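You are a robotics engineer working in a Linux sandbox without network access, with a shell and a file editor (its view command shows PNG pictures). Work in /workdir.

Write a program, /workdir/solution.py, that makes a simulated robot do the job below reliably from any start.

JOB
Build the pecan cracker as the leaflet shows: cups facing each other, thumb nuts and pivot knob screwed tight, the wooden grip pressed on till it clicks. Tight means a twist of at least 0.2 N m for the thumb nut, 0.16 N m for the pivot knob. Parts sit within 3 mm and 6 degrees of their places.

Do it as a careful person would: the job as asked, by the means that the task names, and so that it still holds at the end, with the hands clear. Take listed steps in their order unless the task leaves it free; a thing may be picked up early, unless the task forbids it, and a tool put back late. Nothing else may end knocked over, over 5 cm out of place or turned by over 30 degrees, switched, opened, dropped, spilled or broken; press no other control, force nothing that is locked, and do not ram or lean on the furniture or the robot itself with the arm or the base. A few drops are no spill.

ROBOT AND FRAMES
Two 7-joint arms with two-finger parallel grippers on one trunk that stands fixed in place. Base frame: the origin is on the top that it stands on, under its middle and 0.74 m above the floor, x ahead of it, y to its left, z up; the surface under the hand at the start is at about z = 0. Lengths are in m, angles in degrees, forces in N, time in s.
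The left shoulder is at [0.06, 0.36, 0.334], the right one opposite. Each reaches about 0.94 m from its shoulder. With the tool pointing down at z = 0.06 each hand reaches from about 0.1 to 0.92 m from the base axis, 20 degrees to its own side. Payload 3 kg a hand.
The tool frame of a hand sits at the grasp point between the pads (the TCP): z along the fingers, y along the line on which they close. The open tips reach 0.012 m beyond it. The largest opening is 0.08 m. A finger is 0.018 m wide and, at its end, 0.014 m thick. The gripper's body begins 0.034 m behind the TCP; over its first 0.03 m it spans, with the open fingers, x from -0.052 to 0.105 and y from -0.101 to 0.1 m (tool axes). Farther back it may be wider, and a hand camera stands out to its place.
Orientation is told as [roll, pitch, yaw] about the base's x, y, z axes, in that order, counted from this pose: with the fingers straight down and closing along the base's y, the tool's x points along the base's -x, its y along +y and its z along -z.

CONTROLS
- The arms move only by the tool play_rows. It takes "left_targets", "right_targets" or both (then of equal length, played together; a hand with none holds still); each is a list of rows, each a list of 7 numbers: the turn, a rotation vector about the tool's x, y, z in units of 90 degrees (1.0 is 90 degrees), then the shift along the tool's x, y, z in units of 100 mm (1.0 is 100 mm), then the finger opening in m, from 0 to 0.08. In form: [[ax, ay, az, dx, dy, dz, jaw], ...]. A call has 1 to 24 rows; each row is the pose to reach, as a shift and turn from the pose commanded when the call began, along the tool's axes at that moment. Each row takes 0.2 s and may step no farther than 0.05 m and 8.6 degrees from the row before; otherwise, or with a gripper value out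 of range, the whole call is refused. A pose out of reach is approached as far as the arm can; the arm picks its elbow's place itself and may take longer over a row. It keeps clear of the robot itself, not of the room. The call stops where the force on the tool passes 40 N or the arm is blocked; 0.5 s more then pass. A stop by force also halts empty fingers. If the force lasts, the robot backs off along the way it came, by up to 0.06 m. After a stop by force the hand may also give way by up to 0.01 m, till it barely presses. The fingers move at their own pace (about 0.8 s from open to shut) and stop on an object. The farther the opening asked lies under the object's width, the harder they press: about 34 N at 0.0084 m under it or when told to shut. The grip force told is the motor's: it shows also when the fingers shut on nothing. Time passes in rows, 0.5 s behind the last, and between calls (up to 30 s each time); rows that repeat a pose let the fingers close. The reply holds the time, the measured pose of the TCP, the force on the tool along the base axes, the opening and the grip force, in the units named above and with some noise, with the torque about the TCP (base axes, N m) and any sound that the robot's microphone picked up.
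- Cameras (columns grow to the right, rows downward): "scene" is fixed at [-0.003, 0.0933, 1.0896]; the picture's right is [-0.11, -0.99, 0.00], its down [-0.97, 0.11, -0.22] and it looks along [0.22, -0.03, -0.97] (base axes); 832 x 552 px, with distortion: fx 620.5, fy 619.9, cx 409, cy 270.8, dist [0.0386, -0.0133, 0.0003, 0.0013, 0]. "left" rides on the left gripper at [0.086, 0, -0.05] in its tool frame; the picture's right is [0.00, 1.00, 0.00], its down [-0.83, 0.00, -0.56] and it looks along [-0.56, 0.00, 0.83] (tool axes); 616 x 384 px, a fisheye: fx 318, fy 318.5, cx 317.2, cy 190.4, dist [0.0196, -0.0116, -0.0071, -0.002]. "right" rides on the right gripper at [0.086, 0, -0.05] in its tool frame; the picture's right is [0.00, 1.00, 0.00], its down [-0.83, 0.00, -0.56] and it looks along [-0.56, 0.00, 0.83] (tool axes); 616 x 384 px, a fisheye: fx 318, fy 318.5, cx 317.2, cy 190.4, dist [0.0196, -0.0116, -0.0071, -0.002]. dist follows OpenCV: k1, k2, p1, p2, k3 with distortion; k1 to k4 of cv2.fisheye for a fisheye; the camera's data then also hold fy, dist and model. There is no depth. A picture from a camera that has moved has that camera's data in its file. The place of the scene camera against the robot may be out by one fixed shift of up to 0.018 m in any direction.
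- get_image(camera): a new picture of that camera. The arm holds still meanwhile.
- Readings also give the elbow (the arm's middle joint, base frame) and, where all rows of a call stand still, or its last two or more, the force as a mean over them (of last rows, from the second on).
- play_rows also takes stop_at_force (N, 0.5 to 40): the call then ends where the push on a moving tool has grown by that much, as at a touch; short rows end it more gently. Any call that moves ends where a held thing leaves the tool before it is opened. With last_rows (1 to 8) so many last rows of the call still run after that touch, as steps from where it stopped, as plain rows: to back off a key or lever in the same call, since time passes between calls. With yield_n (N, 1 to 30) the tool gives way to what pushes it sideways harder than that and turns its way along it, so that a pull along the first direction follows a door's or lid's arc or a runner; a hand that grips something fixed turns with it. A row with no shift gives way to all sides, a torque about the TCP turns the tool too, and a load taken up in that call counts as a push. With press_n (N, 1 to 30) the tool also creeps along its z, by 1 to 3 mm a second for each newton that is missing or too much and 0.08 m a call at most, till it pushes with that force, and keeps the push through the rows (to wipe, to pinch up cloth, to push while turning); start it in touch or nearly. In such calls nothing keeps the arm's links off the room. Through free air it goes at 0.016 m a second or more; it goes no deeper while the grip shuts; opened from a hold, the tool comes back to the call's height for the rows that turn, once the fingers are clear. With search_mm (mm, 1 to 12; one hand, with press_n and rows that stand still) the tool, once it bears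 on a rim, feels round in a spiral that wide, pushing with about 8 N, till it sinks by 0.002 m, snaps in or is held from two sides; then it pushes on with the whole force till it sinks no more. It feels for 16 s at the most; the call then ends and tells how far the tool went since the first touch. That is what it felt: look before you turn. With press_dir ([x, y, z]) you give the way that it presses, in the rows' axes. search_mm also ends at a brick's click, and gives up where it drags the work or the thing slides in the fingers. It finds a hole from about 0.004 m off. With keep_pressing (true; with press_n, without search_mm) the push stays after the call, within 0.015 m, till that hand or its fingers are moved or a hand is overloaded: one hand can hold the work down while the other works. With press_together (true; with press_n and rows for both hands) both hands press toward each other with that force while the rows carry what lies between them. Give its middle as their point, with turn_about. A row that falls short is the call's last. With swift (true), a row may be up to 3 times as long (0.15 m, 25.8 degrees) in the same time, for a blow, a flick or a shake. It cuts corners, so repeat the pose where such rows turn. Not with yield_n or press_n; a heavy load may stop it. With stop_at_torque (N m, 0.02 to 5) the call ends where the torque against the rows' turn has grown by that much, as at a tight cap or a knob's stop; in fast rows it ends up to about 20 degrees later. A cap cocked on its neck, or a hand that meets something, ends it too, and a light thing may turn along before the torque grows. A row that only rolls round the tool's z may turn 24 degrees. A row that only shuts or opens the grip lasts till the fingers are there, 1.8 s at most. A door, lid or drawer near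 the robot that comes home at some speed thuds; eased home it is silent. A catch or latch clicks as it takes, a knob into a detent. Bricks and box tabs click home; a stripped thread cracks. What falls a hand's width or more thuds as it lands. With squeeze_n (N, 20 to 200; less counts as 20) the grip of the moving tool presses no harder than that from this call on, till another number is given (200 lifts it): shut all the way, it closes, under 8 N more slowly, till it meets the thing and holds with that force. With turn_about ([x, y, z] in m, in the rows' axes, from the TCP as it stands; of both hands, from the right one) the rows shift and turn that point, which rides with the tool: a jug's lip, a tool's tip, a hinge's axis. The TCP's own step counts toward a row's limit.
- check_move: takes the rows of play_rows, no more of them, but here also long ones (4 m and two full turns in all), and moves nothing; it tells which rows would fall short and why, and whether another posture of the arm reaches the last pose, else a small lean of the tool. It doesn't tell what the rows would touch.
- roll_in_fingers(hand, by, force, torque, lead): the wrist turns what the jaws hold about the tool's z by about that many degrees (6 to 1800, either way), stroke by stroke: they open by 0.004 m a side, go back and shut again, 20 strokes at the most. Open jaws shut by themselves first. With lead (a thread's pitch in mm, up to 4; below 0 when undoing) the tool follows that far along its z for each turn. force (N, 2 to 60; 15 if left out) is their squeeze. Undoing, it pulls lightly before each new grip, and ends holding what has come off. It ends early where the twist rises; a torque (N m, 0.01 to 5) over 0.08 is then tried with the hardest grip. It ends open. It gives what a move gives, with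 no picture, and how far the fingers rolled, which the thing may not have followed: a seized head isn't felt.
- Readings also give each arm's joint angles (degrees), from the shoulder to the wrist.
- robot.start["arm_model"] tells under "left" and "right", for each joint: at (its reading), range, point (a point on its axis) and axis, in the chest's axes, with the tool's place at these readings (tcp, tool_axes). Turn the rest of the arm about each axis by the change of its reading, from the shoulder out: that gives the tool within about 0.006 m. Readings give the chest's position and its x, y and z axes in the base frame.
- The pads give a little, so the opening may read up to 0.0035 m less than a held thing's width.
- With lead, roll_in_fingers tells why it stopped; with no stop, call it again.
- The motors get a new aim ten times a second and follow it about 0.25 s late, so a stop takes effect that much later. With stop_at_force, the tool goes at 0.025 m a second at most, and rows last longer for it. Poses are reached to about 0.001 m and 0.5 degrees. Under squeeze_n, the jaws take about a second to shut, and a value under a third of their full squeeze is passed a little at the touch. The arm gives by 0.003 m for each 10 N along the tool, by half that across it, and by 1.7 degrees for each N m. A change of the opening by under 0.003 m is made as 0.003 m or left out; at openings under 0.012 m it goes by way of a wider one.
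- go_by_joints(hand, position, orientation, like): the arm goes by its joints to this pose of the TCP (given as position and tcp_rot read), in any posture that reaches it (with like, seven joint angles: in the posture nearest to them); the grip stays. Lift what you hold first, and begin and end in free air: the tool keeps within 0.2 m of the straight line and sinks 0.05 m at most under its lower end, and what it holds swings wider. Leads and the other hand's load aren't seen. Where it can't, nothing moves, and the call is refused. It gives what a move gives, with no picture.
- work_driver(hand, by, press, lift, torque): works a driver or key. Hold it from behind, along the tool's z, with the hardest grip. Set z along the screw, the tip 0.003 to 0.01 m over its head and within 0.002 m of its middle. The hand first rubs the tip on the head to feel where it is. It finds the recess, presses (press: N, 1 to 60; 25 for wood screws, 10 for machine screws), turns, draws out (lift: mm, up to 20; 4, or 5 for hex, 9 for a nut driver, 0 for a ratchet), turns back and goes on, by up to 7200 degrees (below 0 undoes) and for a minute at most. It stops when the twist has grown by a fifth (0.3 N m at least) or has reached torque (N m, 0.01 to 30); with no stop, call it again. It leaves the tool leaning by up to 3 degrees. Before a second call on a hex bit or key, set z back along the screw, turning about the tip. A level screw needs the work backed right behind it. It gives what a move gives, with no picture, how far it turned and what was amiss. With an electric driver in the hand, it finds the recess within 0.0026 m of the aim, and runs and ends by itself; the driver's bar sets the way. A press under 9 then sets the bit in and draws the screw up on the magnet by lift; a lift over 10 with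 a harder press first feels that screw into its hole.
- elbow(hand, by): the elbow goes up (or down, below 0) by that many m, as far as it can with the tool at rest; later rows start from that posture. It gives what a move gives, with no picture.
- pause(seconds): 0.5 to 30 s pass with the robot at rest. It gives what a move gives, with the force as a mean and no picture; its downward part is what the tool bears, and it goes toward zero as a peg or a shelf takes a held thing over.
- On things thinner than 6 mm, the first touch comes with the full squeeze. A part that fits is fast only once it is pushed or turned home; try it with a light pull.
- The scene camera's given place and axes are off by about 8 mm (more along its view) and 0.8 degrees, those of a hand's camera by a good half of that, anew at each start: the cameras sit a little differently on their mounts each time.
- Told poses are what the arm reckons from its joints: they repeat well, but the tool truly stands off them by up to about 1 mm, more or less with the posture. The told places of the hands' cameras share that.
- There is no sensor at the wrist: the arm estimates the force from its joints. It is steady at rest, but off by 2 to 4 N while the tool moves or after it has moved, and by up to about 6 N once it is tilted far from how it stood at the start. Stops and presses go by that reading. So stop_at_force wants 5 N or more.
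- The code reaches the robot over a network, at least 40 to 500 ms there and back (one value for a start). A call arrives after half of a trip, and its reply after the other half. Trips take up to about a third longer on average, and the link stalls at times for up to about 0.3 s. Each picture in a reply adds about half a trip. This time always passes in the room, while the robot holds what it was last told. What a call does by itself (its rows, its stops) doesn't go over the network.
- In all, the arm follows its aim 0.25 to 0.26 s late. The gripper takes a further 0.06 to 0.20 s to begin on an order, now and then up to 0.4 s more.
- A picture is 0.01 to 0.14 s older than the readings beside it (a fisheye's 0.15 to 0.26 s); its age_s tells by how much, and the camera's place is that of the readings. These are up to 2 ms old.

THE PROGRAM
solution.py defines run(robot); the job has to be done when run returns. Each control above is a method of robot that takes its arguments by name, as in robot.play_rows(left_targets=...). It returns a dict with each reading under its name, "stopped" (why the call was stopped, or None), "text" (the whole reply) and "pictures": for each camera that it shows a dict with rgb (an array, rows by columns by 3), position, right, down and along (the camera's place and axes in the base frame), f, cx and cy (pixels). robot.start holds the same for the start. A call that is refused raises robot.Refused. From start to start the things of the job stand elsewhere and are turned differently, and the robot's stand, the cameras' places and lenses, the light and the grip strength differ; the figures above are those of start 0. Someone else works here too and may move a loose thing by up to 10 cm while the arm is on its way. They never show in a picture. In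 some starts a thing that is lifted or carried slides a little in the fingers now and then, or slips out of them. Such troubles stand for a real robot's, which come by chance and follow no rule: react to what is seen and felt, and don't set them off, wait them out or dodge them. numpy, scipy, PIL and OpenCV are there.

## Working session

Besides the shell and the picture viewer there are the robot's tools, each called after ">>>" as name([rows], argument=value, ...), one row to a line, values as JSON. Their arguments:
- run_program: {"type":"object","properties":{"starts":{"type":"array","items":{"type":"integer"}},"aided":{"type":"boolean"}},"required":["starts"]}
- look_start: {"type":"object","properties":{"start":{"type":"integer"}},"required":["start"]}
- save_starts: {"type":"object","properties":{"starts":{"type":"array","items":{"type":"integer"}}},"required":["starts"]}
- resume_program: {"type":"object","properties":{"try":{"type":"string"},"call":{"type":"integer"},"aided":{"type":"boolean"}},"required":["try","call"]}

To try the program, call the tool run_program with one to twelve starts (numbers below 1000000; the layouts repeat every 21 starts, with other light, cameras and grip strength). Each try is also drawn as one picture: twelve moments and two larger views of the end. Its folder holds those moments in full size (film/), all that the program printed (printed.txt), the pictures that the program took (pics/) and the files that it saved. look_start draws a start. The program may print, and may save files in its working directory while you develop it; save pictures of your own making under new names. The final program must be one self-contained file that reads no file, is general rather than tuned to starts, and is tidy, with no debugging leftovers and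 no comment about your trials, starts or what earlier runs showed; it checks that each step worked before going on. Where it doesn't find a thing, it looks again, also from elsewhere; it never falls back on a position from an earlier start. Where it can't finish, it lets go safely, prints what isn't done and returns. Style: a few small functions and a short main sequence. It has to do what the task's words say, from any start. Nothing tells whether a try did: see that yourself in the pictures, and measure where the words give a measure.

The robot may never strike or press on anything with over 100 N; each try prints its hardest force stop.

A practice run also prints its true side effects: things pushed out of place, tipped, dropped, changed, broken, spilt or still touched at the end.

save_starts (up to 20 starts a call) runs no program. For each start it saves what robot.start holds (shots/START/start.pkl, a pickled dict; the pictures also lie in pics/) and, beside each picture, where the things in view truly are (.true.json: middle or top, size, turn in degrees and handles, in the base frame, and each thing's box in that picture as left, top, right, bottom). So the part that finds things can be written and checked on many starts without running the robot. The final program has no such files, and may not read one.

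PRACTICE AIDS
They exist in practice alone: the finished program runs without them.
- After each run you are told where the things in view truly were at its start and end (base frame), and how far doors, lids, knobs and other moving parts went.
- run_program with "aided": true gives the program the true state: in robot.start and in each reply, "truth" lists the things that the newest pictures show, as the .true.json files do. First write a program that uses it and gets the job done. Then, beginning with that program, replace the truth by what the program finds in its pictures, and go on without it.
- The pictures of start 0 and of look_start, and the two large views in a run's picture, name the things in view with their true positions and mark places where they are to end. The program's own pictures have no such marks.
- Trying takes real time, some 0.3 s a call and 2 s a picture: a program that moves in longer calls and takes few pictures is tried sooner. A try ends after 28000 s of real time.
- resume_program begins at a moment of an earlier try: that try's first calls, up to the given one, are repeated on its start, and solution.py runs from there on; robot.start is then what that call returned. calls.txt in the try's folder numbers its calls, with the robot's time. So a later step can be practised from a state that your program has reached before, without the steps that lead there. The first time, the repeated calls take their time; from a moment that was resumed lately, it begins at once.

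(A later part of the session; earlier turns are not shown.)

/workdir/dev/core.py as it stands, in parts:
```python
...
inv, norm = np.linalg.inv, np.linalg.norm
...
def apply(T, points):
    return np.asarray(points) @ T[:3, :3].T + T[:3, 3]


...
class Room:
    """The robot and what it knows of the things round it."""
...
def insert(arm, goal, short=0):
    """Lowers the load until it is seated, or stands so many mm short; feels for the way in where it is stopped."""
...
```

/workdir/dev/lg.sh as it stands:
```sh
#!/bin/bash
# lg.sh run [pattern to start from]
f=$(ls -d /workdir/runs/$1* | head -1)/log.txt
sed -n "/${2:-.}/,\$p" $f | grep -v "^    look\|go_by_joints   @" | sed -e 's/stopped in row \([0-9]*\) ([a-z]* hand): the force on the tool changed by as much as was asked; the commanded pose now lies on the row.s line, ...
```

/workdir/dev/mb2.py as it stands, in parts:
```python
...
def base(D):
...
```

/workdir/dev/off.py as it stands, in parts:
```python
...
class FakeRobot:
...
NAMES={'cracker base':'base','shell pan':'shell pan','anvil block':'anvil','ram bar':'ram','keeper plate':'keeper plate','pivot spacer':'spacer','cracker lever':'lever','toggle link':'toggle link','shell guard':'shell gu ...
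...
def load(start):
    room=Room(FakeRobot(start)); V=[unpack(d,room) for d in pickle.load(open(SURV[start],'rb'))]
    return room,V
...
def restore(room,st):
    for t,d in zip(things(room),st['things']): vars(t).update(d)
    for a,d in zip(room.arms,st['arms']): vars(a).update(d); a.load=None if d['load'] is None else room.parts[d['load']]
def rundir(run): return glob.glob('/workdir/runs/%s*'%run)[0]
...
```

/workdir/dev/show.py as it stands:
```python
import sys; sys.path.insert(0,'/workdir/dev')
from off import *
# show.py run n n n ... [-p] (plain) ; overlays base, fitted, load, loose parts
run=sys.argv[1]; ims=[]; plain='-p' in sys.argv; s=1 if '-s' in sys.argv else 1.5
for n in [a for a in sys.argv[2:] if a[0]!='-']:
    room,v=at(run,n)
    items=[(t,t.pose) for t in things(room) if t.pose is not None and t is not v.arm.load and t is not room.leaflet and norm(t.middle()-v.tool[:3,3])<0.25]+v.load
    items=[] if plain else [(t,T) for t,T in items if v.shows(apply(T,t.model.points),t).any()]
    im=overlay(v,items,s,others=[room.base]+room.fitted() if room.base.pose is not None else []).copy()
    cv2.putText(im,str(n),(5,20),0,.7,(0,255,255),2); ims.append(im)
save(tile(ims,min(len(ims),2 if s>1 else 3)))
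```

```bash
cd /workdir && dev/lg.sh 017
```

```text
# 76 install anvil
 direct_ways anvil 4 [('r', 2.4, 58), ('r', 2.6, 58), ('r', 4.0, 49)] 0.3s
# 76 pick anvil
 REFUSED 79 go_by_joints it found no way there; nothing moved
 > 80 125s r 9x[ -8.5 155.1 60.5] @ [453.2 37.8 239.8] [-7.2, -0.8, 17.1] w80.0 F [-2.1, -0.7, 0.9] 
 > 81 127s r 10x[ 35.7 179.1 53.6] @ [369.4 190.8 164. ] [-6.1, -1.7, 23.8] w80.0 F [-2.6, -0.2, 0.1] 
 > 82 131s r 10x[ 71.6 166.8 53.6] @ [240.8 309. 91. ] [-0.3, 0.0, 25.7] w80.0 F [-2.2, 0.6, 1.4] 
 > 83 132s r 1x[0. 0. 0.] @ [241. 308.9 90.8] [-0.1, 0.0, 25.7] w58.0 F [-1.7, 0.4, 1.2] 
 fit anvil [84] (4, 4, 0.5) -> 0.83 moved [ 0.7 -0.4 -0.3] [-0. 0. 0.2]
 merit anvil 0.83
 > 85 133s r 3x[-0.8 -0.3 8.2] sf @ [242.1 308.8 82.8] [-0.1, -0.1, 25.7] w58.0 F [-1.7, 1.7, 0.9] 
 > 86 137s r 15x[ 0.2 0.3 57.2] sf @ [241.6 308.9 25.5] [0.1, -0.1, 26.1] w58.0 F [-1.5, 0.3, 1.3] 
 fit anvil [84, 87] (1.5, 1.5, 0.5) -> 0.78 moved [-0.2 0.1 0.3] [ 0. -0. -0.2]
 merit anvil 0.64
 > 88 138s r 1x[-0.2 0. -0.4] sf @ [241.5 308.9 25.5] [0.1, -0.1, 25.6] w58.0 F [-1.3, 0.2, 1.3] 
 > 89 139s r 1x[-0. 0. 0.] @ [241.5 309. 25.6] [0.3, 0.3, 25.5] w40.0 F [-2.6, 0.4, 0.8] 
 fit anvil [90] (0.3, 0.5, 0.2) -> 0.74 moved [-0.1 -0.1 -0.1] [ 0. -0.1 0.4]
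 > 91 141s r 4x[ 0.3 0.3 -65. ] @ [241.6 308.5 90.3] [0.2, 0.3, 25.5] w40.0 F [-0.8, 0.0, -1.7] 
# 91 aim right
# 93 check_hold right
 fit anvil [93] (0.15, 0.15, 0.15) -> 0.35 moved [-0. 0. -0.] [-0. -0. -0.]
 fit anvil [93] (3, 0.4, 3) -> 0.79 moved [-0.9 0.5 -0.6] [-0.1 0.7 0.2]
 fit base [93] (1.5, 1.5, 0.7) -> 0.68 moved [-0.3 -0.9 -0.1] [-0. 0. -0.]
 > 94 147s r 10x[ 1.1 -0.3 27. ] sf @ [353.8 153.2 97.5] [-0.1, -0.1, 90.9] w40.0 F [-1.5, -0.1, -1.2] 
 > 95 148s r 1x[ 0.6 -0.5 -0.2] sf @ [354.8 152.9 97.6] [0.4, -0.2, 90.3] w40.0 F [-0.9, 0.1, -1.6] 
 > 96 149s r 1x[ 0.3 0.5 -0.1] sf @ [354.8 152.1 98.1] [0.4, -0.2, 90.3] w40.0 F [-2.3, -0.7, -3.1] 
 > 97 150s r 1x[-0.5 0.5 0.4] sf @ [353.6 152.4 98. ] [0.4, -0.2, 90.3] w40.0 F [-2.6, -1.2, -3.1] 
# 98 check_hold right
 fit anvil [98] (0.15, 0.15, 0.15) -> 0.77 moved [0.1 0.1 0.1] [-0. -0. 0.]
 fit anvil [98] (3, 0.4, 3) -> 0.77 moved [0.2 0.1 0. ] [ 0.1 -0. -0. ]
 fit base [93, 98] (1.5, 1.5, 0.7) -> 0.67 moved [-0.3 0.2 -0. ] [ 0. 0. -0.]
 > 99 151s r 1x[-0.3 -0.5 2.3] sf @ [354. 152.8 95.2] [-0.1, -0.6, 90.3] w40.0 F [-1.5, 0.0, -3.0] 
 > 100 152s r 1x[ 0. -0.1 -0.5] sf @ [354. 152.9 96.1] [0.5, -0.2, 90.3] w40.0 F [-2.2, 1.5, -2.6] 
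 > 101 152s r 1x[ 0.2 -0.1 0.4] sf @ [354.8 153. 95.7] [0.4, -0.2, 90.3] w40.0 F [-2.2, 0.2, -1.3] 
 > 102 153s r 1x[0.2 0.7 0. ] sf @ [354.6 153. 95.6] [0.4, -0.2, 90.3] w40.0 F [-2.2, 0.1, -1.6] 
# 102 insert right
 > 103 158s r 23x[ 0.2 -0.3 45.4] sf @ [354. 152.7 52.8] [0.2, -0.3, 90.3] w40.0 F [-2.3, 0.1, 3.0] 
# 103 let_go right
 > 104 160s r 1x[0. 0. 0.] @ [353.9 152.5 52.9] [0.2, -0.3, 90.3] w48.1 F [-2.5, 0.2, 1.6] 
 > 105 162s r 9x[ -0.4 0.2 -71.5] @ [353.8 152.3 121.6] [0.2, -0.3, 90.3] w48.1 F [-1.0, 0.2, 1.7] 
 > 106 163s r 1x[-0.2 -0.1 -2.8] @ [353.5 152.4 124.3] [0.2, -0.3, 90.3] w48.1 F [-2.2, 0.4, 1.2] 
# 107 install ram
 direct_ways ram 0 [] 0.2s
 rough_ways ram 52 [('r', 0.8, 36), ('r', 0.8, 36), ('r', 0.8, 36)] 1.6s
# 107 pick ram
 > 109 168s r 1x[0. 0. 0.] @ [144. 65.8 78.8] [0.0, 0.1, 159.1] w36.0 F [-1.5, 1.4, 2.3] 
 fit ram [110] (4, 4, 0.5) -> 0.82 moved [-0.4 -0.6 -0.1] [0. 0. 0.1]
 merit ram 0.82
 > 111 169s r 3x[-0.4 0.5 8.1] sf @ [143.6 65.5 70.7] [0.0, 0.1, 159.1] w36.0 F [-3.0, 1.2, 0.4] 
 > 112 172s r 15x[-0.2 0.1 57. ] sf @ [143.5 65.6 13.9] [0.0, 0.1, 159.1] w36.0 F [-2.6, 0.6, 1.0] 
 fit ram [110, 113] (1.5, 1.5, 0.5) -> 0.82 moved [ 0.1 0.2 -0. ] [-0. -0. -0.2]
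 merit ram 0.79
 > 114 174s r 1x[ 0. -0. 0.2] sf @ [143.6 65.4 13.9] [0.1, -0.2, 158.8] w36.0 F [-1.9, 0.5, 1.2] 
 > 115 175s r 1x[ 0. 0. -0.] @ [143.6 65.4 14. ] [0.1, -0.2, 158.8] w17.7 F [-1.0, 0.6, 1.7] 
 fit ram [116] (0.3, 0.5, 0.2) -> 0.73 moved [-0.2 0.2 -0.1] [-0. 0.1 0.1]
 > 117 176s r 4x[ -0.2 0.1 -65. ] @ [142.8 64.6 78.5] [0.1, -0.2, 158.8] w17.7 F [-1.9, -0.7, -1.1] 
# 117 set_aside right
 spare_ways right 2 [('r', 0.3, 28), ('r', 0.3, 28)] 2.1s
# 119 check_hold right
 fit ram [119] (0.15, 0.15, 0.15) -> 0.78 moved [ 0.1 -0. 0. ] [-0. -0.1 -0. ]
 fit ram [119] (3, 0.4, 3) -> 0.86 moved [ 0.9 -0.1 -0.4] [-0.1 0.5 -0.1]
 > 120 181s r 2x[ 0.3 -0.5 35. ] @ [199.3 120.9 44.5] [0.1, -0.4, 158.9] w17.7 F [-1.6, 0.7, -0.8] 
 > 121 185s r 17x[ 0. 0.3 32.3] sf @ [199.6 120.9 13.7] [0.0, 0.0, 158.9] w17.7 F [-1.7, -0.4, 3.3] 
# 121 let_go right
 > 122 186s r 1x[0. 0. 0.] @ [199.6 120.7 11.7] [0.0, 0.0, 158.9] w28.7 F [-1.8, 0.0, 1.8] 
 > 123 189s r 9x[ 0. 0. -65.] @ [199.3 120.3 77.4] [0.0, 0.0, 158.8] w28.7 F [-2.8, -1.0, 0.7] 
 direct_ways ram 4 [('r', 1.1, 36), ('r', 1.7, 36), ('r', 2.7, 27)] 0.3s
# 123 pick ram
 > 125 195s r 1x[0. 0. 0.] @ [176.6 129. 81.3] [-0.2, -0.1, -21.2] w35.7 F [-2.8, 1.1, 0.7] 
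 fit ram [126] (4, 4, 0.5) -> 0.74 moved [ 1.2 -0.3 0. ] [-0. -0. 0.1]
 merit ram 0.53
 > 127 196s r 3x[-1.2 0.2 8.3] sf @ [177.8 128.4 73.2] [0.3, 0.0, -21.1] w35.7 F [-1.3, 1.2, 0.5] 
 > 128 200s r 15x[ 0.1 -0. 57.2] sf @ [177.5 128.9 15. ] [-0.2, -0.1, -20.8] w35.7 F [-2.6, 0.3, 1.6] 
 fit ram [126, 129] (1.5, 1.5, 0.5) -> 0.70 moved [-0. 0.2 0.2] [-0. 0. -0.3]
 merit ram 0.45
 > 130 201s r 1x[-0.2 0.3 -1.2] sf @ [177.4 128.9 16.3] [-0.1, -0.1, -21.3] w35.7 F [-2.5, -0.3, 1.8] 
 > 131 202s r 1x[0. 0. 0.] @ [178.2 128.9 17.4] [0.3, 0.1, -21.3] w17.7 F [-1.2, -0.7, 2.0] 
 fit ram [132] (0.3, 0.5, 0.2) -> 0.70 moved [-0. -0.1 -0. ] [-0. 0. -0.5]
 > 133 204s r 4x[ 0.1 0.3 -65. ] @ [177.7 129.3 81.7] [0.0, 0.2, -21.3] w17.7 F [-2.0, 1.4, -1.2] 
# 133 aim right
# 136 check_hold right
 fit ram [136] (0.15, 0.15, 0.15) -> 0.41 moved [-0. 0. -0.] [-0. 0. 0.]
 fit ram [136] (3, 0.4, 3) -> 0.79 moved [-2.4 0.3 0.9] [0.1 1.4 0.2]
 fit base [136] (1.5, 1.5, 0.7) -> 0.68 moved [0.6 0.7 0.1] [-0. 0. 0.1]
 > 137 212s r 9x[ 1.1 -1.2 25.4] sf @ [354.3 8.6 79.4] [0.6, -0.9, 89.7] w17.7 F [-2.4, 0.7, -1.8] 
 > 138 213s r 1x[ 0.2 0.1 -0.5] sf @ [354.2 8.4 79.9] [0.5, -1.5, 89.6] w17.7 F [-1.7, 0.5, -1.6] 
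# 139 check_hold right
 fit ram [139] (0.15, 0.15, 0.15) -> 0.76 moved [0.1 0.1 0.1] [ 0. -0.1 0. ]
 fit ram [139] (3, 0.4, 3) -> 0.80 moved [0.4 0.1 0.2] [-0.1 0.2 0.2]
 fit base [136, 139] (1.5, 1.5, 0.7) -> 0.65 moved [-0.2 -0.3 -0.1] [-0. 0. 0.]
 > 140 214s r 1x[0.4 0.2 2.1] sf @ [354.2 8.1 77.9] [0.5, -1.5, 89.7] w17.7 F [-1.1, 0.1, -2.4] 
# 140 insert right
 > 141 218s r 12x[ 0.6 -0.2 23.1] sf @ [354.6 8.1 56.6] [0.6, -1.5, 89.7] w17.7 F [-2.0, 0.7, 0.2] TOUCH
# 141 let_go right
 > 142 218s r 1x[0. 0. 0.] @ [354.7 8.2 56.7] [0.5, -1.5, 89.6] w25.8 F [-2.1, 0.2, 2.6] 
 > 143 220s r 7x[ -1.3 0.4 -49. ] @ [354.1 8.4 105.6] [0.5, -1.5, 89.6] w25.8 F [-1.4, 0.6, 1.2] 
# 144 install keeper plate
 direct_ways keeper plate 0 [] 0.2s
 rough_ways keeper plate 28 [('r', 0.9, 48), ('r', 1.0, 48), ('r', 1.3, 48)] 1.4s
# 144 pick keeper plate
 > 147 226s r 1x[ 0. -0. 0.] @ [115.2 190.2 81.2] [0.0, -15.0, 104.9] w47.8 F [-2.7, 1.1, 1.8] 
 fit keeper plate [148] (4, 4, 0.5) -> 0.89 moved [ 0.4 -0.8 -0.1] [-0. -0. -0.1]
 merit keeper plate 0.89
 > 149 228s r 3x[ 2.9 -0.6 7.9] sf @ [116.6 189.8 72.9] [0.0, -15.0, 104.9] w47.8 F [-2.9, 0.4, 1.6] 
 > 150 231s r 15x[14.8 0.7 55.1] sf @ [115.6 189.3 15. ] [0.0, -14.9, 104.9] w47.8 F [-2.4, 1.6, 1.5] 
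 fit keeper plate [148, 151] (1.5, 1.5, 0.5) -> 0.81 moved [ 0.1 -0.3 0.8] [-0. -0. -0.1]
 merit keeper plate 0.73
 > 152 232s r 1x[-0.3 -0.5 -1.7] sf @ [116.5 189.6 17.7] [0.0, -15.0, 105.0] w47.8 F [-2.6, 1.2, 0.8] 
 > 153 233s r 1x[0.5 0.5 0.9] sf @ [115.7 189.4 16.3] [0.0, -14.9, 104.9] w47.8 F [-2.7, 1.8, 1.0] 
 > 154 234s r 1x[0. 0. 0.] @ [115.7 189.5 16.4] [0.0, -15.0, 104.9] w29.6 F [-2.7, 1.7, 1.0] 
 fit keeper plate [155] (0.3, 0.5, 0.2) -> 0.75 moved [0.2 0.4 0.2] [-0. -0. 0.3]
 > 156 236s r 4x[-16.8 0. -62.8] @ [115.9 188.8 81.2] [0.0, -14.9, 104.9] w29.6 F [-1.1, 0.1, -0.7] 
# 156 set_aside right
 spare_ways right 2 [('r', 0.1, 40), ('r', 0.6, 40)] 1.8s
# 158 check_hold right
 fit keeper plate [158] (0.15, 0.15, 0.15) -> 0.82 moved [-0.1 -0.1 -0.1] [-0. -0.1 -0.1]
 fit keeper plate [158] (3, 0.4, 3) -> 0.83 moved [-0.4 -0.1 0. ] [-0.2 -0.2 -0.2]
 > 159 240s r 2x[ 8.5 0.1 33.4] @ [199.8 240.5 46.4] [-0.3, -15.2, 105.2] w29.6 F [-1.0, 2.2, -0.1] 
 > 160 245s r 17x[ 8.6 -0.3 31.4] sf @ [201.4 241.9 16.2] [0.3, -15.0, 105.0] w29.6 F [-0.7, 1.1, 2.0] TOUCH
# 160 let_go right
 > 161 246s r 1x[-0. 0. 0.] @ [201. 240.8 16.2] [0.3, -15.0, 105.0] w40.6 F [-1.7, 1.2, 2.1] 
 > 162 248s r 9x[-16.8 0.3 -62.8] @ [200.7 240.7 81.4] [0.3, -15.0, 105.0] w40.6 F [-2.1, 1.7, 0.5] 
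 direct_ways keeper plate 4 [('r', 2.3, 48), ('r', 3.9, 39), ('r', 4.6, 48)] 0.3s
# 162 pick keeper plate
 > 165 255s r 1x[0. 0. 0.] @ [200.2 239.9 79.3] [0.0, 0.0, -74.9] w47.6 F [-4.5, -1.1, 1.7] 
 fit keeper plate [166] (4, 4, 0.5) -> 0.88 moved [ 0.4 1.3 -0.4] [0. 0. 0.2]
 merit keeper plate 0.88
 > 167 257s r 3x[1.3 0.6 8.7] sf @ [200.6 240.8 70.7] [0.0, 0.0, -74.9] w47.6 F [-0.4, 1.7, 1.4] 
 > 168 260s r 15x[ 0.5 -0. 57.1] sf @ [200.2 241.7 13.8] [0.0, 0.0, -74.9] w47.6 F [-0.7, -0.7, 2.0] 
 fit keeper plate [166, 169] (1.5, 1.5, 0.5) -> 0.79 moved [0.2 0.1 0.1] [ 0. -0. -0.1]
 merit keeper plate 0.70
 > 170 261s r 1x[-0.4 0.3 0.1] sf @ [200.2 241.6 14. ] [0.0, 0.0, -75.4] w47.6 F [-1.4, 0.2, 2.1] 
 > 171 262s r 1x[0. 0. 0.] @ [200.2 241.5 13.3] [0.0, 0.0, -75.4] w29.9 F [-1.0, -0.3, 1.1] 
 fit keeper plate [172] (0.3, 0.5, 0.2) -> 0.70 moved [-0.3 -0.7 -0.2] [0. 0. 0.3]
 > 173 264s r 4x[ 0. 0. -65.] @ [200.5 241.2 78.1] [0.0, 0.0, -75.4] w29.9 F [-2.6, 0.2, -0.5] 
# 173 aim right
# 176 check_hold right
 fit keeper plate [176] (0.15, 0.15, 0.15) -> 0.77 moved [-0. 0.1 -0.1] [-0. -0.2 0. ]
 fit keeper plate [176] (3, 0.4, 3) -> 0.84 moved [ 0.7 0.4 -0.8] [-0.1 0.1 0.1]
 fit base [176] (1.5, 1.5, 0.7) -> 0.73 moved [-0.3 -0.7 -0. ] [ 0. -0. 0.1]
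 > 177 275s r 9x[ 0.5 -0.7 25.8] sf @ [353.5 37.3 94. ] [0.1, 0.0, -0.3] w29.9 F [-2.9, 1.9, -0.9] 
 > 178 276s r 1x[ 0.4 -0. 0.2] sf @ [352.5 37.3 93.7] [0.1, 0.0, -0.3] w29.9 F [-1.9, 1.4, 0.1] 
 > 179 277s r 1x[-0.6 -0. -0.1] sf @ [353.3 37.3 94.3] [0.1, 0.1, 0.2] w29.9 F [-2.4, 2.4, 0.4] 
 > 180 278s r 1x[ 0.2 -0. 0.5] sf @ [353.6 37. 93.5] [-0.5, 0.1, 0.2] w29.9 F [-2.3, 1.3, 0.5] 
# 181 check_hold right
 fit keeper plate [181] (0.15, 0.15, 0.15) -> 0.66 moved [0.2 0.2 0.1] [-0. -0.1 0.1]
 fit keeper plate [181] (3, 0.4, 3) -> 0.71 moved [0.3 0.4 0.1] [-0.1 -0.1 0.1]
 fit base [176, 181] (1.5, 1.5, 0.7) -> 0.72 moved [ 0.1 -0. -0.1] [-0. -0. -0.]
 > 182 279s r 1x[0.4 0.3 1.8] sf @ [352.5 37.4 92.3] [0.1, 0.0, 0.2] w29.9 F [-1.0, 0.9, -0.1] 
 > 183 280s r 1x[-0.7 -0.1 0.6] sf @ [353. 37.1 91.5] [0.1, 0.0, -0.3] w29.9 F [-2.0, 0.3, 0.6] 
```

```bash
cd /workdir && N=400 W=700 dev/lg.sh 017 "# 18[0-9] insert" | grep -v "1x\[\|fit\|merit\|check_hold\|_ways\|let_go" | head -120
```

```text
# 183 insert right
 > 184 283s r 12x[ 0. -0. 22.8] sf @ [353.5 37.5 70.2] [0.1, 0.0, -0.3] w29.9 F [-4.7, -1.7, 7.1] 
 > 186 287s r 7x[ 0. -0. -49.] @ [352.8 37.8 116.9] [0.1, -0.1, -0.3] w37.7 F [-2.3, 0.5, -0.3] 
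# 188 install thumb nut
# 188 pick thumb nut
 > 192 296s r 3x[-0.8 0.5 8.3] sf @ [409.1 276.5 71.6] [0.1, 0.5, 133.9] w43.8 F [-1.2, -0.2, 1.9] 
 > 193 300s r 15x[ 0. -0.4 56.8] sf @ [410.2 277. 14.8] [0.1, -0.2, 133.9] w43.8 F [-3.2, 0.4, 1.6] 
 > 201 306s r 4x[ -0.2 0.1 -65. ] @ [410.6 275.5 79.5] [0.1, -0.2, 133.9] w24.9 F [-2.7, -0.6, -1.1] 
# 201 aim right
 > 204 313s r 9x[-0.1 0.8 25.8] sf @ [353.3 153.9 87.3] [0.4, -0.3, 15.1] w24.9 F [-1.7, 0.3, 0.7] 
# 212 insert right
 > 213 321s r 7x[ 0.1 -0.1 14. ] sf @ [353.3 153.6 80. ] [0.4, -0.4, 14.9] w24.9 F [-1.4, 0.8, -0.2] TOUCH
# 213 screw right thumb nut
 > 214 384s r roll_in_fingers {'by': 1800, 'force': 15, 'torque': 0.30000000000000004, 'lead': 1} @ [354.6 153.7 76.6] [0.2, 0.4, -75.6] w39.7 F [-1.5, 0.3, 1.4] fingers rolled: 990.0 | strokes: 7
 > 215 444s r roll_in_fingers {'by': 1800, 'force': 15, 'torque': 0.30000000000000004, 'lead': 1} @ [354.7 153. 73.9] [0.2, -0.3, -66.5] w38.9 F [-1.9, 3.1, 2.2] fingers rolled: 890.0 | strokes: 6
 > 217 447s r 5x[ -0.2 0.2 -39.5] @ [354.7 152.8 114.1] [0.2, -0.3, -66.5] w46.7 F [-1.9, 1.5, 1.1] 
# 218 install thumb nut
# 218 pick thumb nut
 > 223 455s r 3x[ 0.8 -0.1 8.8] sf @ [486.9 179.4 71.7] [-0.1, 0.0, -16.1] w43.8 F [-2.2, 0.0, -0.6] 
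 > 224 459s r 15x[-0.2 -0.5 56.9] sf @ [487.1 178.6 14.5] [0.1, 0.1, -15.8] w43.8 F [-2.1, 0.5, 1.1] 
 > 229 462s r 4x[ 0.1 0.1 -65. ] @ [486.8 179.5 80.9] [0.1, 0.0, -15.8] w25.2 F [-3.4, 1.9, 2.1] 
# 229 aim right
 > 232 468s r 10x[-0.1 1.4 27. ] sf @ [381.4 37.7 94.9] [0.1, 0.0, 0.7] w25.2 F [-1.7, 0.3, 1.0] 
# 237 insert right
 > 238 473s r 8x[ 0. -0. 14.6] sf @ [381.8 36.9 86.8] [0.1, 0.0, 0.2] w25.2 F [-3.3, -0.7, 1.9] TOUCH
# 238 screw right thumb nut
 > 239 537s r roll_in_fingers {'by': 1800, 'force': 15, 'torque': 0.30000000000000004, 'lead': 1} @ [382.4 36.6 84.3] [-0.2, 0.6, -89.9] w39.4 F [-1.5, -0.2, -0.1] fingers rolled: 990.0 | strokes: 7
 > 240 599s r roll_in_fingers {'by': 1800, 'force': 15, 'torque': 0.30000000000000004, 'lead': 1} @ [381.4 36.9 81.9] [0.0, 1.3, -90.8] w39.7 F [-2.9, -0.1, 1.0] fingers rolled: 900.0 | strokes: 6
 > 242 602s r 6x[ 0.9 -0.1 -40.7] @ [381.6 36.8 123.1] [0.0, 1.3, -90.8] w47.8 F [-2.8, 0.3, 1.4] 
# 243 install thumb nut
# 243 pick thumb nut
 > 248 611s r 3x[0.3 0.1 8.4] sf @ [462.6 109.3 71.5] [-0.1, 0.1, 14.9] w43.8 F [-2.6, 1.2, 1.7] 
 > 249 615s r 15x[ 0.1 0.3 56.7] sf @ [462.2 109.2 15.2] [-0.1, 0.1, 14.9] w43.8 F [-2.5, -1.3, 2.4] 
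 > 254 619s r 4x[ -0.3 0.2 -65. ] @ [462.2 109.8 80.4] [0.2, -0.3, 15.2] w24.6 F [-2.3, -2.3, 0.7] 
# 254 aim right
 > 258 626s r 10x[-0.8 -0.4 27.3] sf @ [326. 36.3 93.8] [0.3, -0.3, 0.3] w24.6 F [-1.3, 0.0, -0.2] 
# 266 insert right
 > 267 633s r 8x[-0. -0.1 14.7] sf @ [325.6 36.9 87.2] [0.2, 0.1, 0.6] w24.6 F [-2.7, 0.6, 3.1] TOUCH
# 267 screw right thumb nut
 > 268 696s r roll_in_fingers {'by': 1800, 'force': 15, 'torque': 0.30000000000000004, 'lead': 1} @ [326.2 37.2 84.7] [0.4, -0.4, -80.2] w38.6 F [-1.9, 0.1, -0.9] fingers rolled: 980.0 | strokes: 6
 > 269 758s r roll_in_fingers {'by': 1800, 'force': 15, 'torque': 0.30000000000000004, 'lead': 1} @ [326.4 36.7 82. ] [-0.5, -0.5, -81.4] w38.9 F [-4.3, 0.5, 1.3] fingers rolled: 900.0 | strokes: 6
 > 270 800s r roll_in_fingers {'by': 1800, 'force': 15, 'torque': 0.30000000000000004, 'lead': 1} @ [326.4 37.1 81.5] [-0.1, 0.5, 48.2] w38.6 F [-2.4, 0.0, 1.5] fingers rolled: 286.0 | strokes: 5 | stopped: the twist at the wrist rose to the torque asked for
 > 271 840s r roll_in_fingers {'by': 1800, 'force': 15, 'torque': 0.30000000000000004, 'lead': 1} @ [326.2 36.9 81.3] [0.1, 0.2, 77.1] w38.6 F [-3.7, 0.0, -1.4] fingers rolled: 331.0 | strokes: 5 | stopped: the twist at the wrist rose to the torque asked for
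 > 273 843s r 6x[ 0.1 0.1 -40.7] @ [326. 36.9 121.8] [0.1, 0.2, 77.1] w46.7 F [-1.4, -0.1, 0.7] 
# 274 install spacer
# 274 pick spacer
 > 280 855s l 3x[ 0.3 -1.6 8.2] sf @ [234. -94.7 77.4] [-0.1, -0.1, 179.4] w45.8 F [-0.3, -0.7, -0.3] 
 > 281 859s l 15x[ 0.3 0.2 56.3] sf @ [234.4 -95.4 21.1] [-0.1, 0.2, 179.0] w45.8 F [0.2, -0.4, -1.2] 
 > 286 863s l 4x[ 0.2 0.3 -65. ] @ [234.6 -94.6 86.5] [0.3, 0.1, 178.5] w26.7 F [0.9, -0.3, -2.4] 
# 286 aim left
 > 290 872s l 9x[-0.4 1.2 25.1] sf @ [396.6 -60. 93.4] [0.3, -0.7, -45.5] w26.7 F [2.1, 0.9, 0.4] 
# 296 insert left
 > 297 881s l 23x[ 0.2 -0.2 44.2] sf @ [396.9 -60.1 48.8] [0.3, -0.3, -45.1] w26.4 F [0.1, 2.5, 3.8] 
 > 299 885s l 9x[ -0.4 0.4 -70. ] @ [396.4 -59.7 116.5] [0.3, -0.3, -45.1] w34.5 F [-1.0, 2.2, -1.2] 
# 301 install lever
# 301 pick lever
 > 305 893s l 2x[-1.5 -0.9 7.6] sf @ [ 290.9 -180.5 73.4] [-0.1, 15.1, -166.2] w34.5 F [-0.5, 0.4, 1.5] 
 > 306 896s l 15x[-14.4 -0.2 55.6] sf @ [ 291. -180.1 16. ] [0.3, 15.0, -166.1] w34.5 F [-0.8, -1.0, -0.4] 
 > 314 902s l 4x[ 16.6 -0.2 -62.8] @ [ 290.4 -180.3 80.5] [-0.2, 14.7, -166.3] w15.7 F [-0.7, -1.5, -2.3] 
# 314 set_aside left
 > 318 908s l 2x[-9.1 -0.1 32.8] @ [ 298.6 -285.2 46.3] [0.0, 14.9, -166.1] w15.7 F [0.8, -0.1, -2.3] 
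 > 319 912s l 17x[-7.4 0.3 31.9] sf @ [ 300.3 -285.7 15.6] [0.0, 14.9, -166.1] w15.7 F [-0.7, -0.5, 3.5] 
 > 321 915s l 9x[ 16.7 0. -62.8] @ [ 300.2 -285.5 78.4] [0.0, 14.9, -166.0] w26.7 F [-0.6, -0.4, -1.1] 
# 321 pick lever
 > 325 920s l 3x[0.9 0.1 8.1] sf @ [ 326.9 -278.7 70.8] [0.1, 0.0, -166.2] w33.6 F [1.4, -1.1, -0.6] 
 > 326 923s l 15x[-0.2 -0.6 56.8] sf @ [ 326.7 -278.1 13.9] [0.1, 0.0, -166.2] w33.6 F [-0.8, -0.2, 1.9] 
 > 331 927s l 4x[ 0.2 -0.3 -65. ] @ [ 326.8 -277.8 79.1] [-0.4, 0.1, -166.3] w15.7 F [-0.4, 0.4, -3.9] 
# 331 aim left
 > 334 932s l 9x[ 0.5 0.4 25.2] sf @ [330.4 -59.5 85.3] [-0.3, 0.2, 179.9] w15.7 F [1.0, -0.5, -0.9] 
# 339 insert left
 > 340 938s l 12x[-0.1 0.1 23.9] sf @ [330.1 -59.5 61.2] [-0.2, 0.2, 179.9] w15.7 F [-0.4, 0.7, 1.6] 
 > 342 942s l 7x[ 0.2 -0.3 -50. ] @ [329.5 -59.1 109. ] [-0.3, 0.2, 179.9] w23.8 F [1.3, 0.4, -0.9] 
# 344 install pivot knob
# 344 pick pivot knob
 > 349 950s l 3x[-0.5 -1.4 7.9] sf @ [173.1 -37.4 72.1] [-0.1, -0.3, 131.5] w51.6 F [0.2, -0.6, -0.7] 
 > 350 954s l 15x[-0.1 0.2 57.4] sf @ [173.3 -37.2 15. ] [-0.1, 0.3, 132.0] w51.6 F [0.9, -0.1, 0.8] 
 > 355 958s l 4x[ 0.1 0.2 -65. ] @ [172.7 -36.9 80. ] [-0.2, -0.1, 131.5] w32.2 F [-0.1, 0.1, 0.6] 
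# 355 aim left
 > 359 968s l 8x[-2. -0.5 23.4] sf @ [397.1 -59.5 88.8] [0.0, 0.0, -0.1] w32.2 F [-0.6, 1.1, 0.4] 
# 366 insert left
 > 367 975s l 7x[ 0. -0.1 13.8] sf @ [397.6 -59.9 83.6] [0.5, -0.1, -0.2] w32.2 F [-0.7, -0.4, 0.2] TOUCH
# 367 screw left pivot knob
 > 368 1037s l roll_in_fingers {'by': 1800, 'force': 15, 'torque': 0.24, 'lead': 1.25} @ [396.8 -61.1 87.8] [0.0, -1.4, 80.1] w79.8 F [0.6, -1.3, -1.6] fingers rolled: 820.0 | strokes: 5
 > 369 1105s l roll_in_fingers {'by': 1800, 'force': 15, 'torque': 0.24, 'lead': 1.25} @ [397.4 -61.2 85.3] [0.1, -1.1, 69.6] w49.3 F [1.2, -0.3, 0.4] fingers rolled: 721.0 | strokes: 7
 > 370 1160s l roll_in_fingers {'by': 1800, 'force': 15, 'torque': 0.24, 'lead': 1.25} @ [396.4 -60.4 86.1] [0.1, 0.2, -99.9] w0.0 F [-0.6, 0.7, 0.6] fingers rolled: 350.0 | strokes: 3 | stopped: the grip shut on nothing
 > 371 1162s l roll_in_fingers {'by': 1800, 'force': 15, 'torque': 0.24, 'lead': 1.25} @ [396.4 -60.4 86.1] [0.1, 0.2, -99.9] w0.0 F [-0.6, 0.6, 0.6] fingers rolled: 0.0 | strokes: 0 | stopped: the jaws are shut, and hold nothing
 > 372 1165s l roll_in_fingers {'by': 1800, 'force': 15, 'torque': 0.24, 'lead': 1.25} @ [396.4 -60.4 86.1] [0.1, 0.2, -99.9] w0.0 F [-0.6, 0.6, 0.7] fingers rolled: 0.0 | strokes: 0 | stopped: the jaws are shut, and hold nothing
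 > 373 1167s l roll_in_fingers {'by': 1800, 'force': 15, 'torque': 0.24, 'lead': 1.25} @ [396.4 -60.4 86.1] [0.1, 0.2, -99.9] w0.0 F [-0.6, 0.7, 0.7] fingers rolled: 0.0 | strokes: 0 | stopped: the jaws are shut, and hold nothing
 > 374 1169s l roll_in_fingers {'by': 1800, 'force': 15, 'torque': 0.24, 'lead': 1.25} @ [396.4 -60.4 86.1] [0.1, 0.2, -99.9] w0.0 F [-0.5, 0.6, 0.8] fingers rolled: 0.0 | strokes: 0 | stopped: the jaws are shut, and hold nothing
 > 375 1171s l roll_in_fingers {'by': 1800, 'force': 15, 'torque': 0.24, 'lead': 1.25} @ [396.4 -60.4 86.1] [0.1, 0.2, -99.9] w0.0 F [-0.6, 0.6, 0.7] fingers rolled: 0.0 | strokes: 0 | stopped: the jaws are shut, and hold nothing
!! TROUBLE in screw left pivot knob : it does not get tight
!! TROUBLE in install pivot knob : it does not get tight
Traceback (most recent call last):
<run_path>.Trouble: it does not get tight

real 1398 s cpu 39 s
base [353.8 50.8 -0. ] [ -0.2 -0. -90. ]
shell pan [ 0. 0.5 -1.3] [ -0.5 -0.2 180. ]
anvil [ 0. -0.1 0.6] [ 0.1 0. -0. ]
ram [-0.1 0.5 -0.1] [-0.1 0.2 0.1]
keeper plate [-0.2 0.3 -0.5] [ -0. -0.1 179.7]
thumb nut [ 0.5 2. -0.8] [ -0.4 -0.1 -96.4]
thumb nut [-0.1 0.1 1.5] [ 0.6 1. 28.8]
thumb nut [0. 0.5 1.3] [ -0.3 0.4 151.8]
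spacer [ 0.4 0.3 -0. ] [ -0.2 -0.3 -119.7]
lever [ 0.3 0.5 -0.1] [ 0.1 -0.1 -0.1]
```

```bash
cd /workdir && cat > dev/rel.py <<'EOF'
import sys; sys.path.insert(0,'/workdir/dev')
from off import *
# true pose of the load in the tool frame against the estimate
d=rundir(sys.argv[1]); room=Room(FakeRobot(int(d.split('start')[1])))
for n in sorted(int(os.path.basename(f)[:-4]) for f in glob.glob(d+'/v/[0-9]*.pkl')):
    p=pickle.load(open(f'{d}/v/{n}.pkl','rb')); restore(room,p['state']); a=room.arms[p['side']=='right']
    if not a.load or not p['truth']: continue
    est=apply(a.tool@a.held,a.load.model.middle)
    ts=[t for t in p['truth'] if NAMES[t['name']]==a.load.name]
    if not ts: continue
    t=min(ts,key=lambda t:norm(t['centre']-est)); b=[t for t in p['truth'] if t['name']=='cracker base']
    print(n,a.side[0],a.load.name,'true',apply(inv(a.tool),t['centre'])*1e3,'est',apply(inv(a.tool),est)*1e3,'tilt',t['tilt'],'| base true-est',(np.array(b[0]['centre'])-apply(room.base.pose,room.base.model.middle))*1e3 if b else '')
EOF
export OPENBLAS_NUM_THREADS=1; python3 dev/rel.py 017
```

```text
90 r anvil true [ 3.97 -0.35  9.62] est [ 4.72 -0.06  9.76] tilt 0 | base true-est [ 1.   -0.58 -0.3 ]
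93 r anvil true [ 3.75 -0.89  9.71] est [ 4.62 -0.15  9.68] tilt 0 | base true-est [ 1.   -0.58 -0.3 ]
98 r anvil true [ 4.43 -0.44  8.98] est [3.84 0.41 9.01] tilt 1 | base true-est [ 1.32  0.33 -0.17]
116 r ram true [ 2.37 -0.49 -3.01] est [ 1.38  0.   -2.83] tilt 0 | base true-est [ 1.57  0.15 -0.15]
119 r ram true [ 3.04 -0.96 -2.82] est [ 1.17  0.23 -2.94] tilt 0 | base true-est [ 1.57  0.15 -0.15]
132 r ram true [-25.41   0.35   0.36] est [-24.66  -0.01   0.06] tilt 0 | base true-est [ 1.57  0.15 -0.15]
136 r ram true [-25.51  -0.5    0.34] est [-24.68   0.09   0.03] tilt 0 | base true-est [ 1.57  0.15 -0.15]
139 r ram true [-25.6   -0.63   0.56] est [-27.02   0.31   1.52] tilt 2 | base true-est [ 0.98 -0.54 -0.25]
155 r keeper plate true [ 2.82 -0.42 12.08] est [ 3.31  0.   11.16] tilt 0 | base true-est [ 1.15 -0.23 -0.2 ]
158 r keeper plate true [ 2.62 -0.74 12.03] est [ 3.52  0.4  11.33] tilt 0 | base true-est [ 1.15 -0.23 -0.2 ]
172 r keeper plate true [0.28 0.9  8.3 ] est [-0.21  0.    9.55] tilt 0 | base true-est [ 1.15 -0.23 -0.2 ]
176 r keeper plate true [-0.4  -0.02  8.6 ] est [-0.5  -0.68  9.33] tilt 0 | base true-est [ 1.15 -0.23 -0.2 ]
181 r keeper plate true [-0.41  0.07  8.5 ] est [-0.5  -0.68  9.33] tilt 1 | base true-est [ 1.42  0.48 -0.18]
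200 r thumb nut true [ 0.51 -0.8   7.9 ] est [-0.57 -0.01  7.65] tilt 0 | base true-est [ 1.31  0.49 -0.07]
203 r thumb nut true [-0.31  0.13  8.3 ] est [-0.68  0.2   7.61] tilt 0 | base true-est [ 1.31  0.49 -0.07]
208 r thumb nut true [-0.82  0.32  7.21] est [0.04 0.11 8.26] tilt 1 | base true-est [1.33 0.41 0.25]
228 r thumb nut true [-0.67  0.59  7.5 ] est [ 0.41 -0.01  8.23] tilt 0 | base true-est [ 2.15  0.55 -0.5 ]
231 r thumb nut true [-0.45  0.89  8.  ] est [ 0.17 -0.05  8.05] tilt 0 | base true-est [ 2.15  0.55 -0.5 ]
233 r thumb nut true [-0.6   0.28  7.9 ] est [ 0.17 -0.05  8.05] tilt 0 | base true-est [ 1.84 -0.23  0.02]
253 r thumb nut true [-1.59  0.25  8.11] est [ 0.15 -0.03  8.  ] tilt 0 | base true-est [ 1.85 -0.08 -0.12]
257 r thumb nut true [-1.16  0.24  8.71] est [0.09 0.06 7.99] tilt 0 | base true-est [ 1.85 -0.08 -0.12]
262 r thumb nut true [-1.17  0.04  8.3 ] est [0.09 0.06 7.99] tilt 0 | base true-est [1.49 0.49 0.61]
285 l spacer true [ 0.47  0.43 11.9 ] est [-0.17 -0.06 11.45] tilt 0 | base true-est [1.55 0.31 0.39]
289 l spacer true [ 0.31 -0.07 11.9 ] est [-0.04 -0.03 11.57] tilt 0 | base true-est [1.55 0.31 0.39]
294 l spacer true [-0.4   0.08 11.81] est [ 0.59 -0.11 12.36] tilt 1 | base true-est [ 0.86 -0.75  0.56]
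313 l lever true [20.54  0.63  7.91] est [19.16  0.02  7.72] tilt 0 | base true-est [ 0.82 -0.67  0.55]
317 l lever true [20.26 -0.05  8.08] est [19.66 -0.18  7.88] tilt 0 | base true-est [ 0.82 -0.67  0.55]
330 l lever true [-5.99  0.49  0.98] est [-5.75 -0.01  1.15] tilt 0 | base true-est [ 0.82 -0.67  0.55]
333 l lever true [-4.8  -0.09  0.88] est [-5.93 -0.23  1.15] tilt 0 | base true-est [ 0.82 -0.67  0.55]
337 l lever true [-5.    0.61  0.72] est [-5.93 -0.23  1.15] tilt 0 | base true-est [ 0.71 -0.9  -0.37]
354 l pivot knob true [ 1.04 -0.16  7.  ] est [-0.28 -0.03  7.41] tilt 0 | base true-est [ 1.46 -0.92 -0.16]
358 l pivot knob true [ 0.4  0.2 11.2] est [-0.17  0.3   7.49] tilt 0 | base true-est [ 1.46 -0.92 -0.16]
363 l pivot knob true [ 1.   -0.42 10.6 ] est [ 1.6   0.39 10.83] tilt 0 | base true-est [ 1.01 -0.77  0.27]
```

```bash
cd /workdir && export OPENBLAS_NUM_THREADS=1; ls runs/017_start0/v | tail -70 | tr '\n' ' '; python3 dev/show.py 017 351 363 274 344 -p
```

```text
136.pkl 139.pkl 144.pkl 148.pkl 151.pkl 155.pkl 158.pkl 166.pkl 169.pkl 172.pkl 176.pkl 181.pkl 188.pkl 191.pkl 194.pkl 200.pkl 203.pkl 208.pkl 218.pkl 222.pkl 225.pkl 228.pkl 231.pkl 233.pkl 243.pkl 247.pkl 250.pkl 253.pkl 257.pkl 262.pkl 274.pkl 279.pkl 282.pkl 285.pkl 289.pkl 294.pkl 301.pkl 304.pkl 307.pkl 313.pkl 317.pkl 324.pkl 327.pkl 330.pkl 333.pkl 337.pkl 344.pkl 348.pkl 351.pkl 354.pkl 358.pkl 363.pkl 84.pkl 87.pkl 90.pkl 93.pkl 98.pkl state107.pkl state144.pkl state188.pkl state213.pkl state218.pkl state238.pkl state243.pkl state267.pkl state274.pkl state301.pkl state344.pkl state367.pkl state76.pkl 
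```

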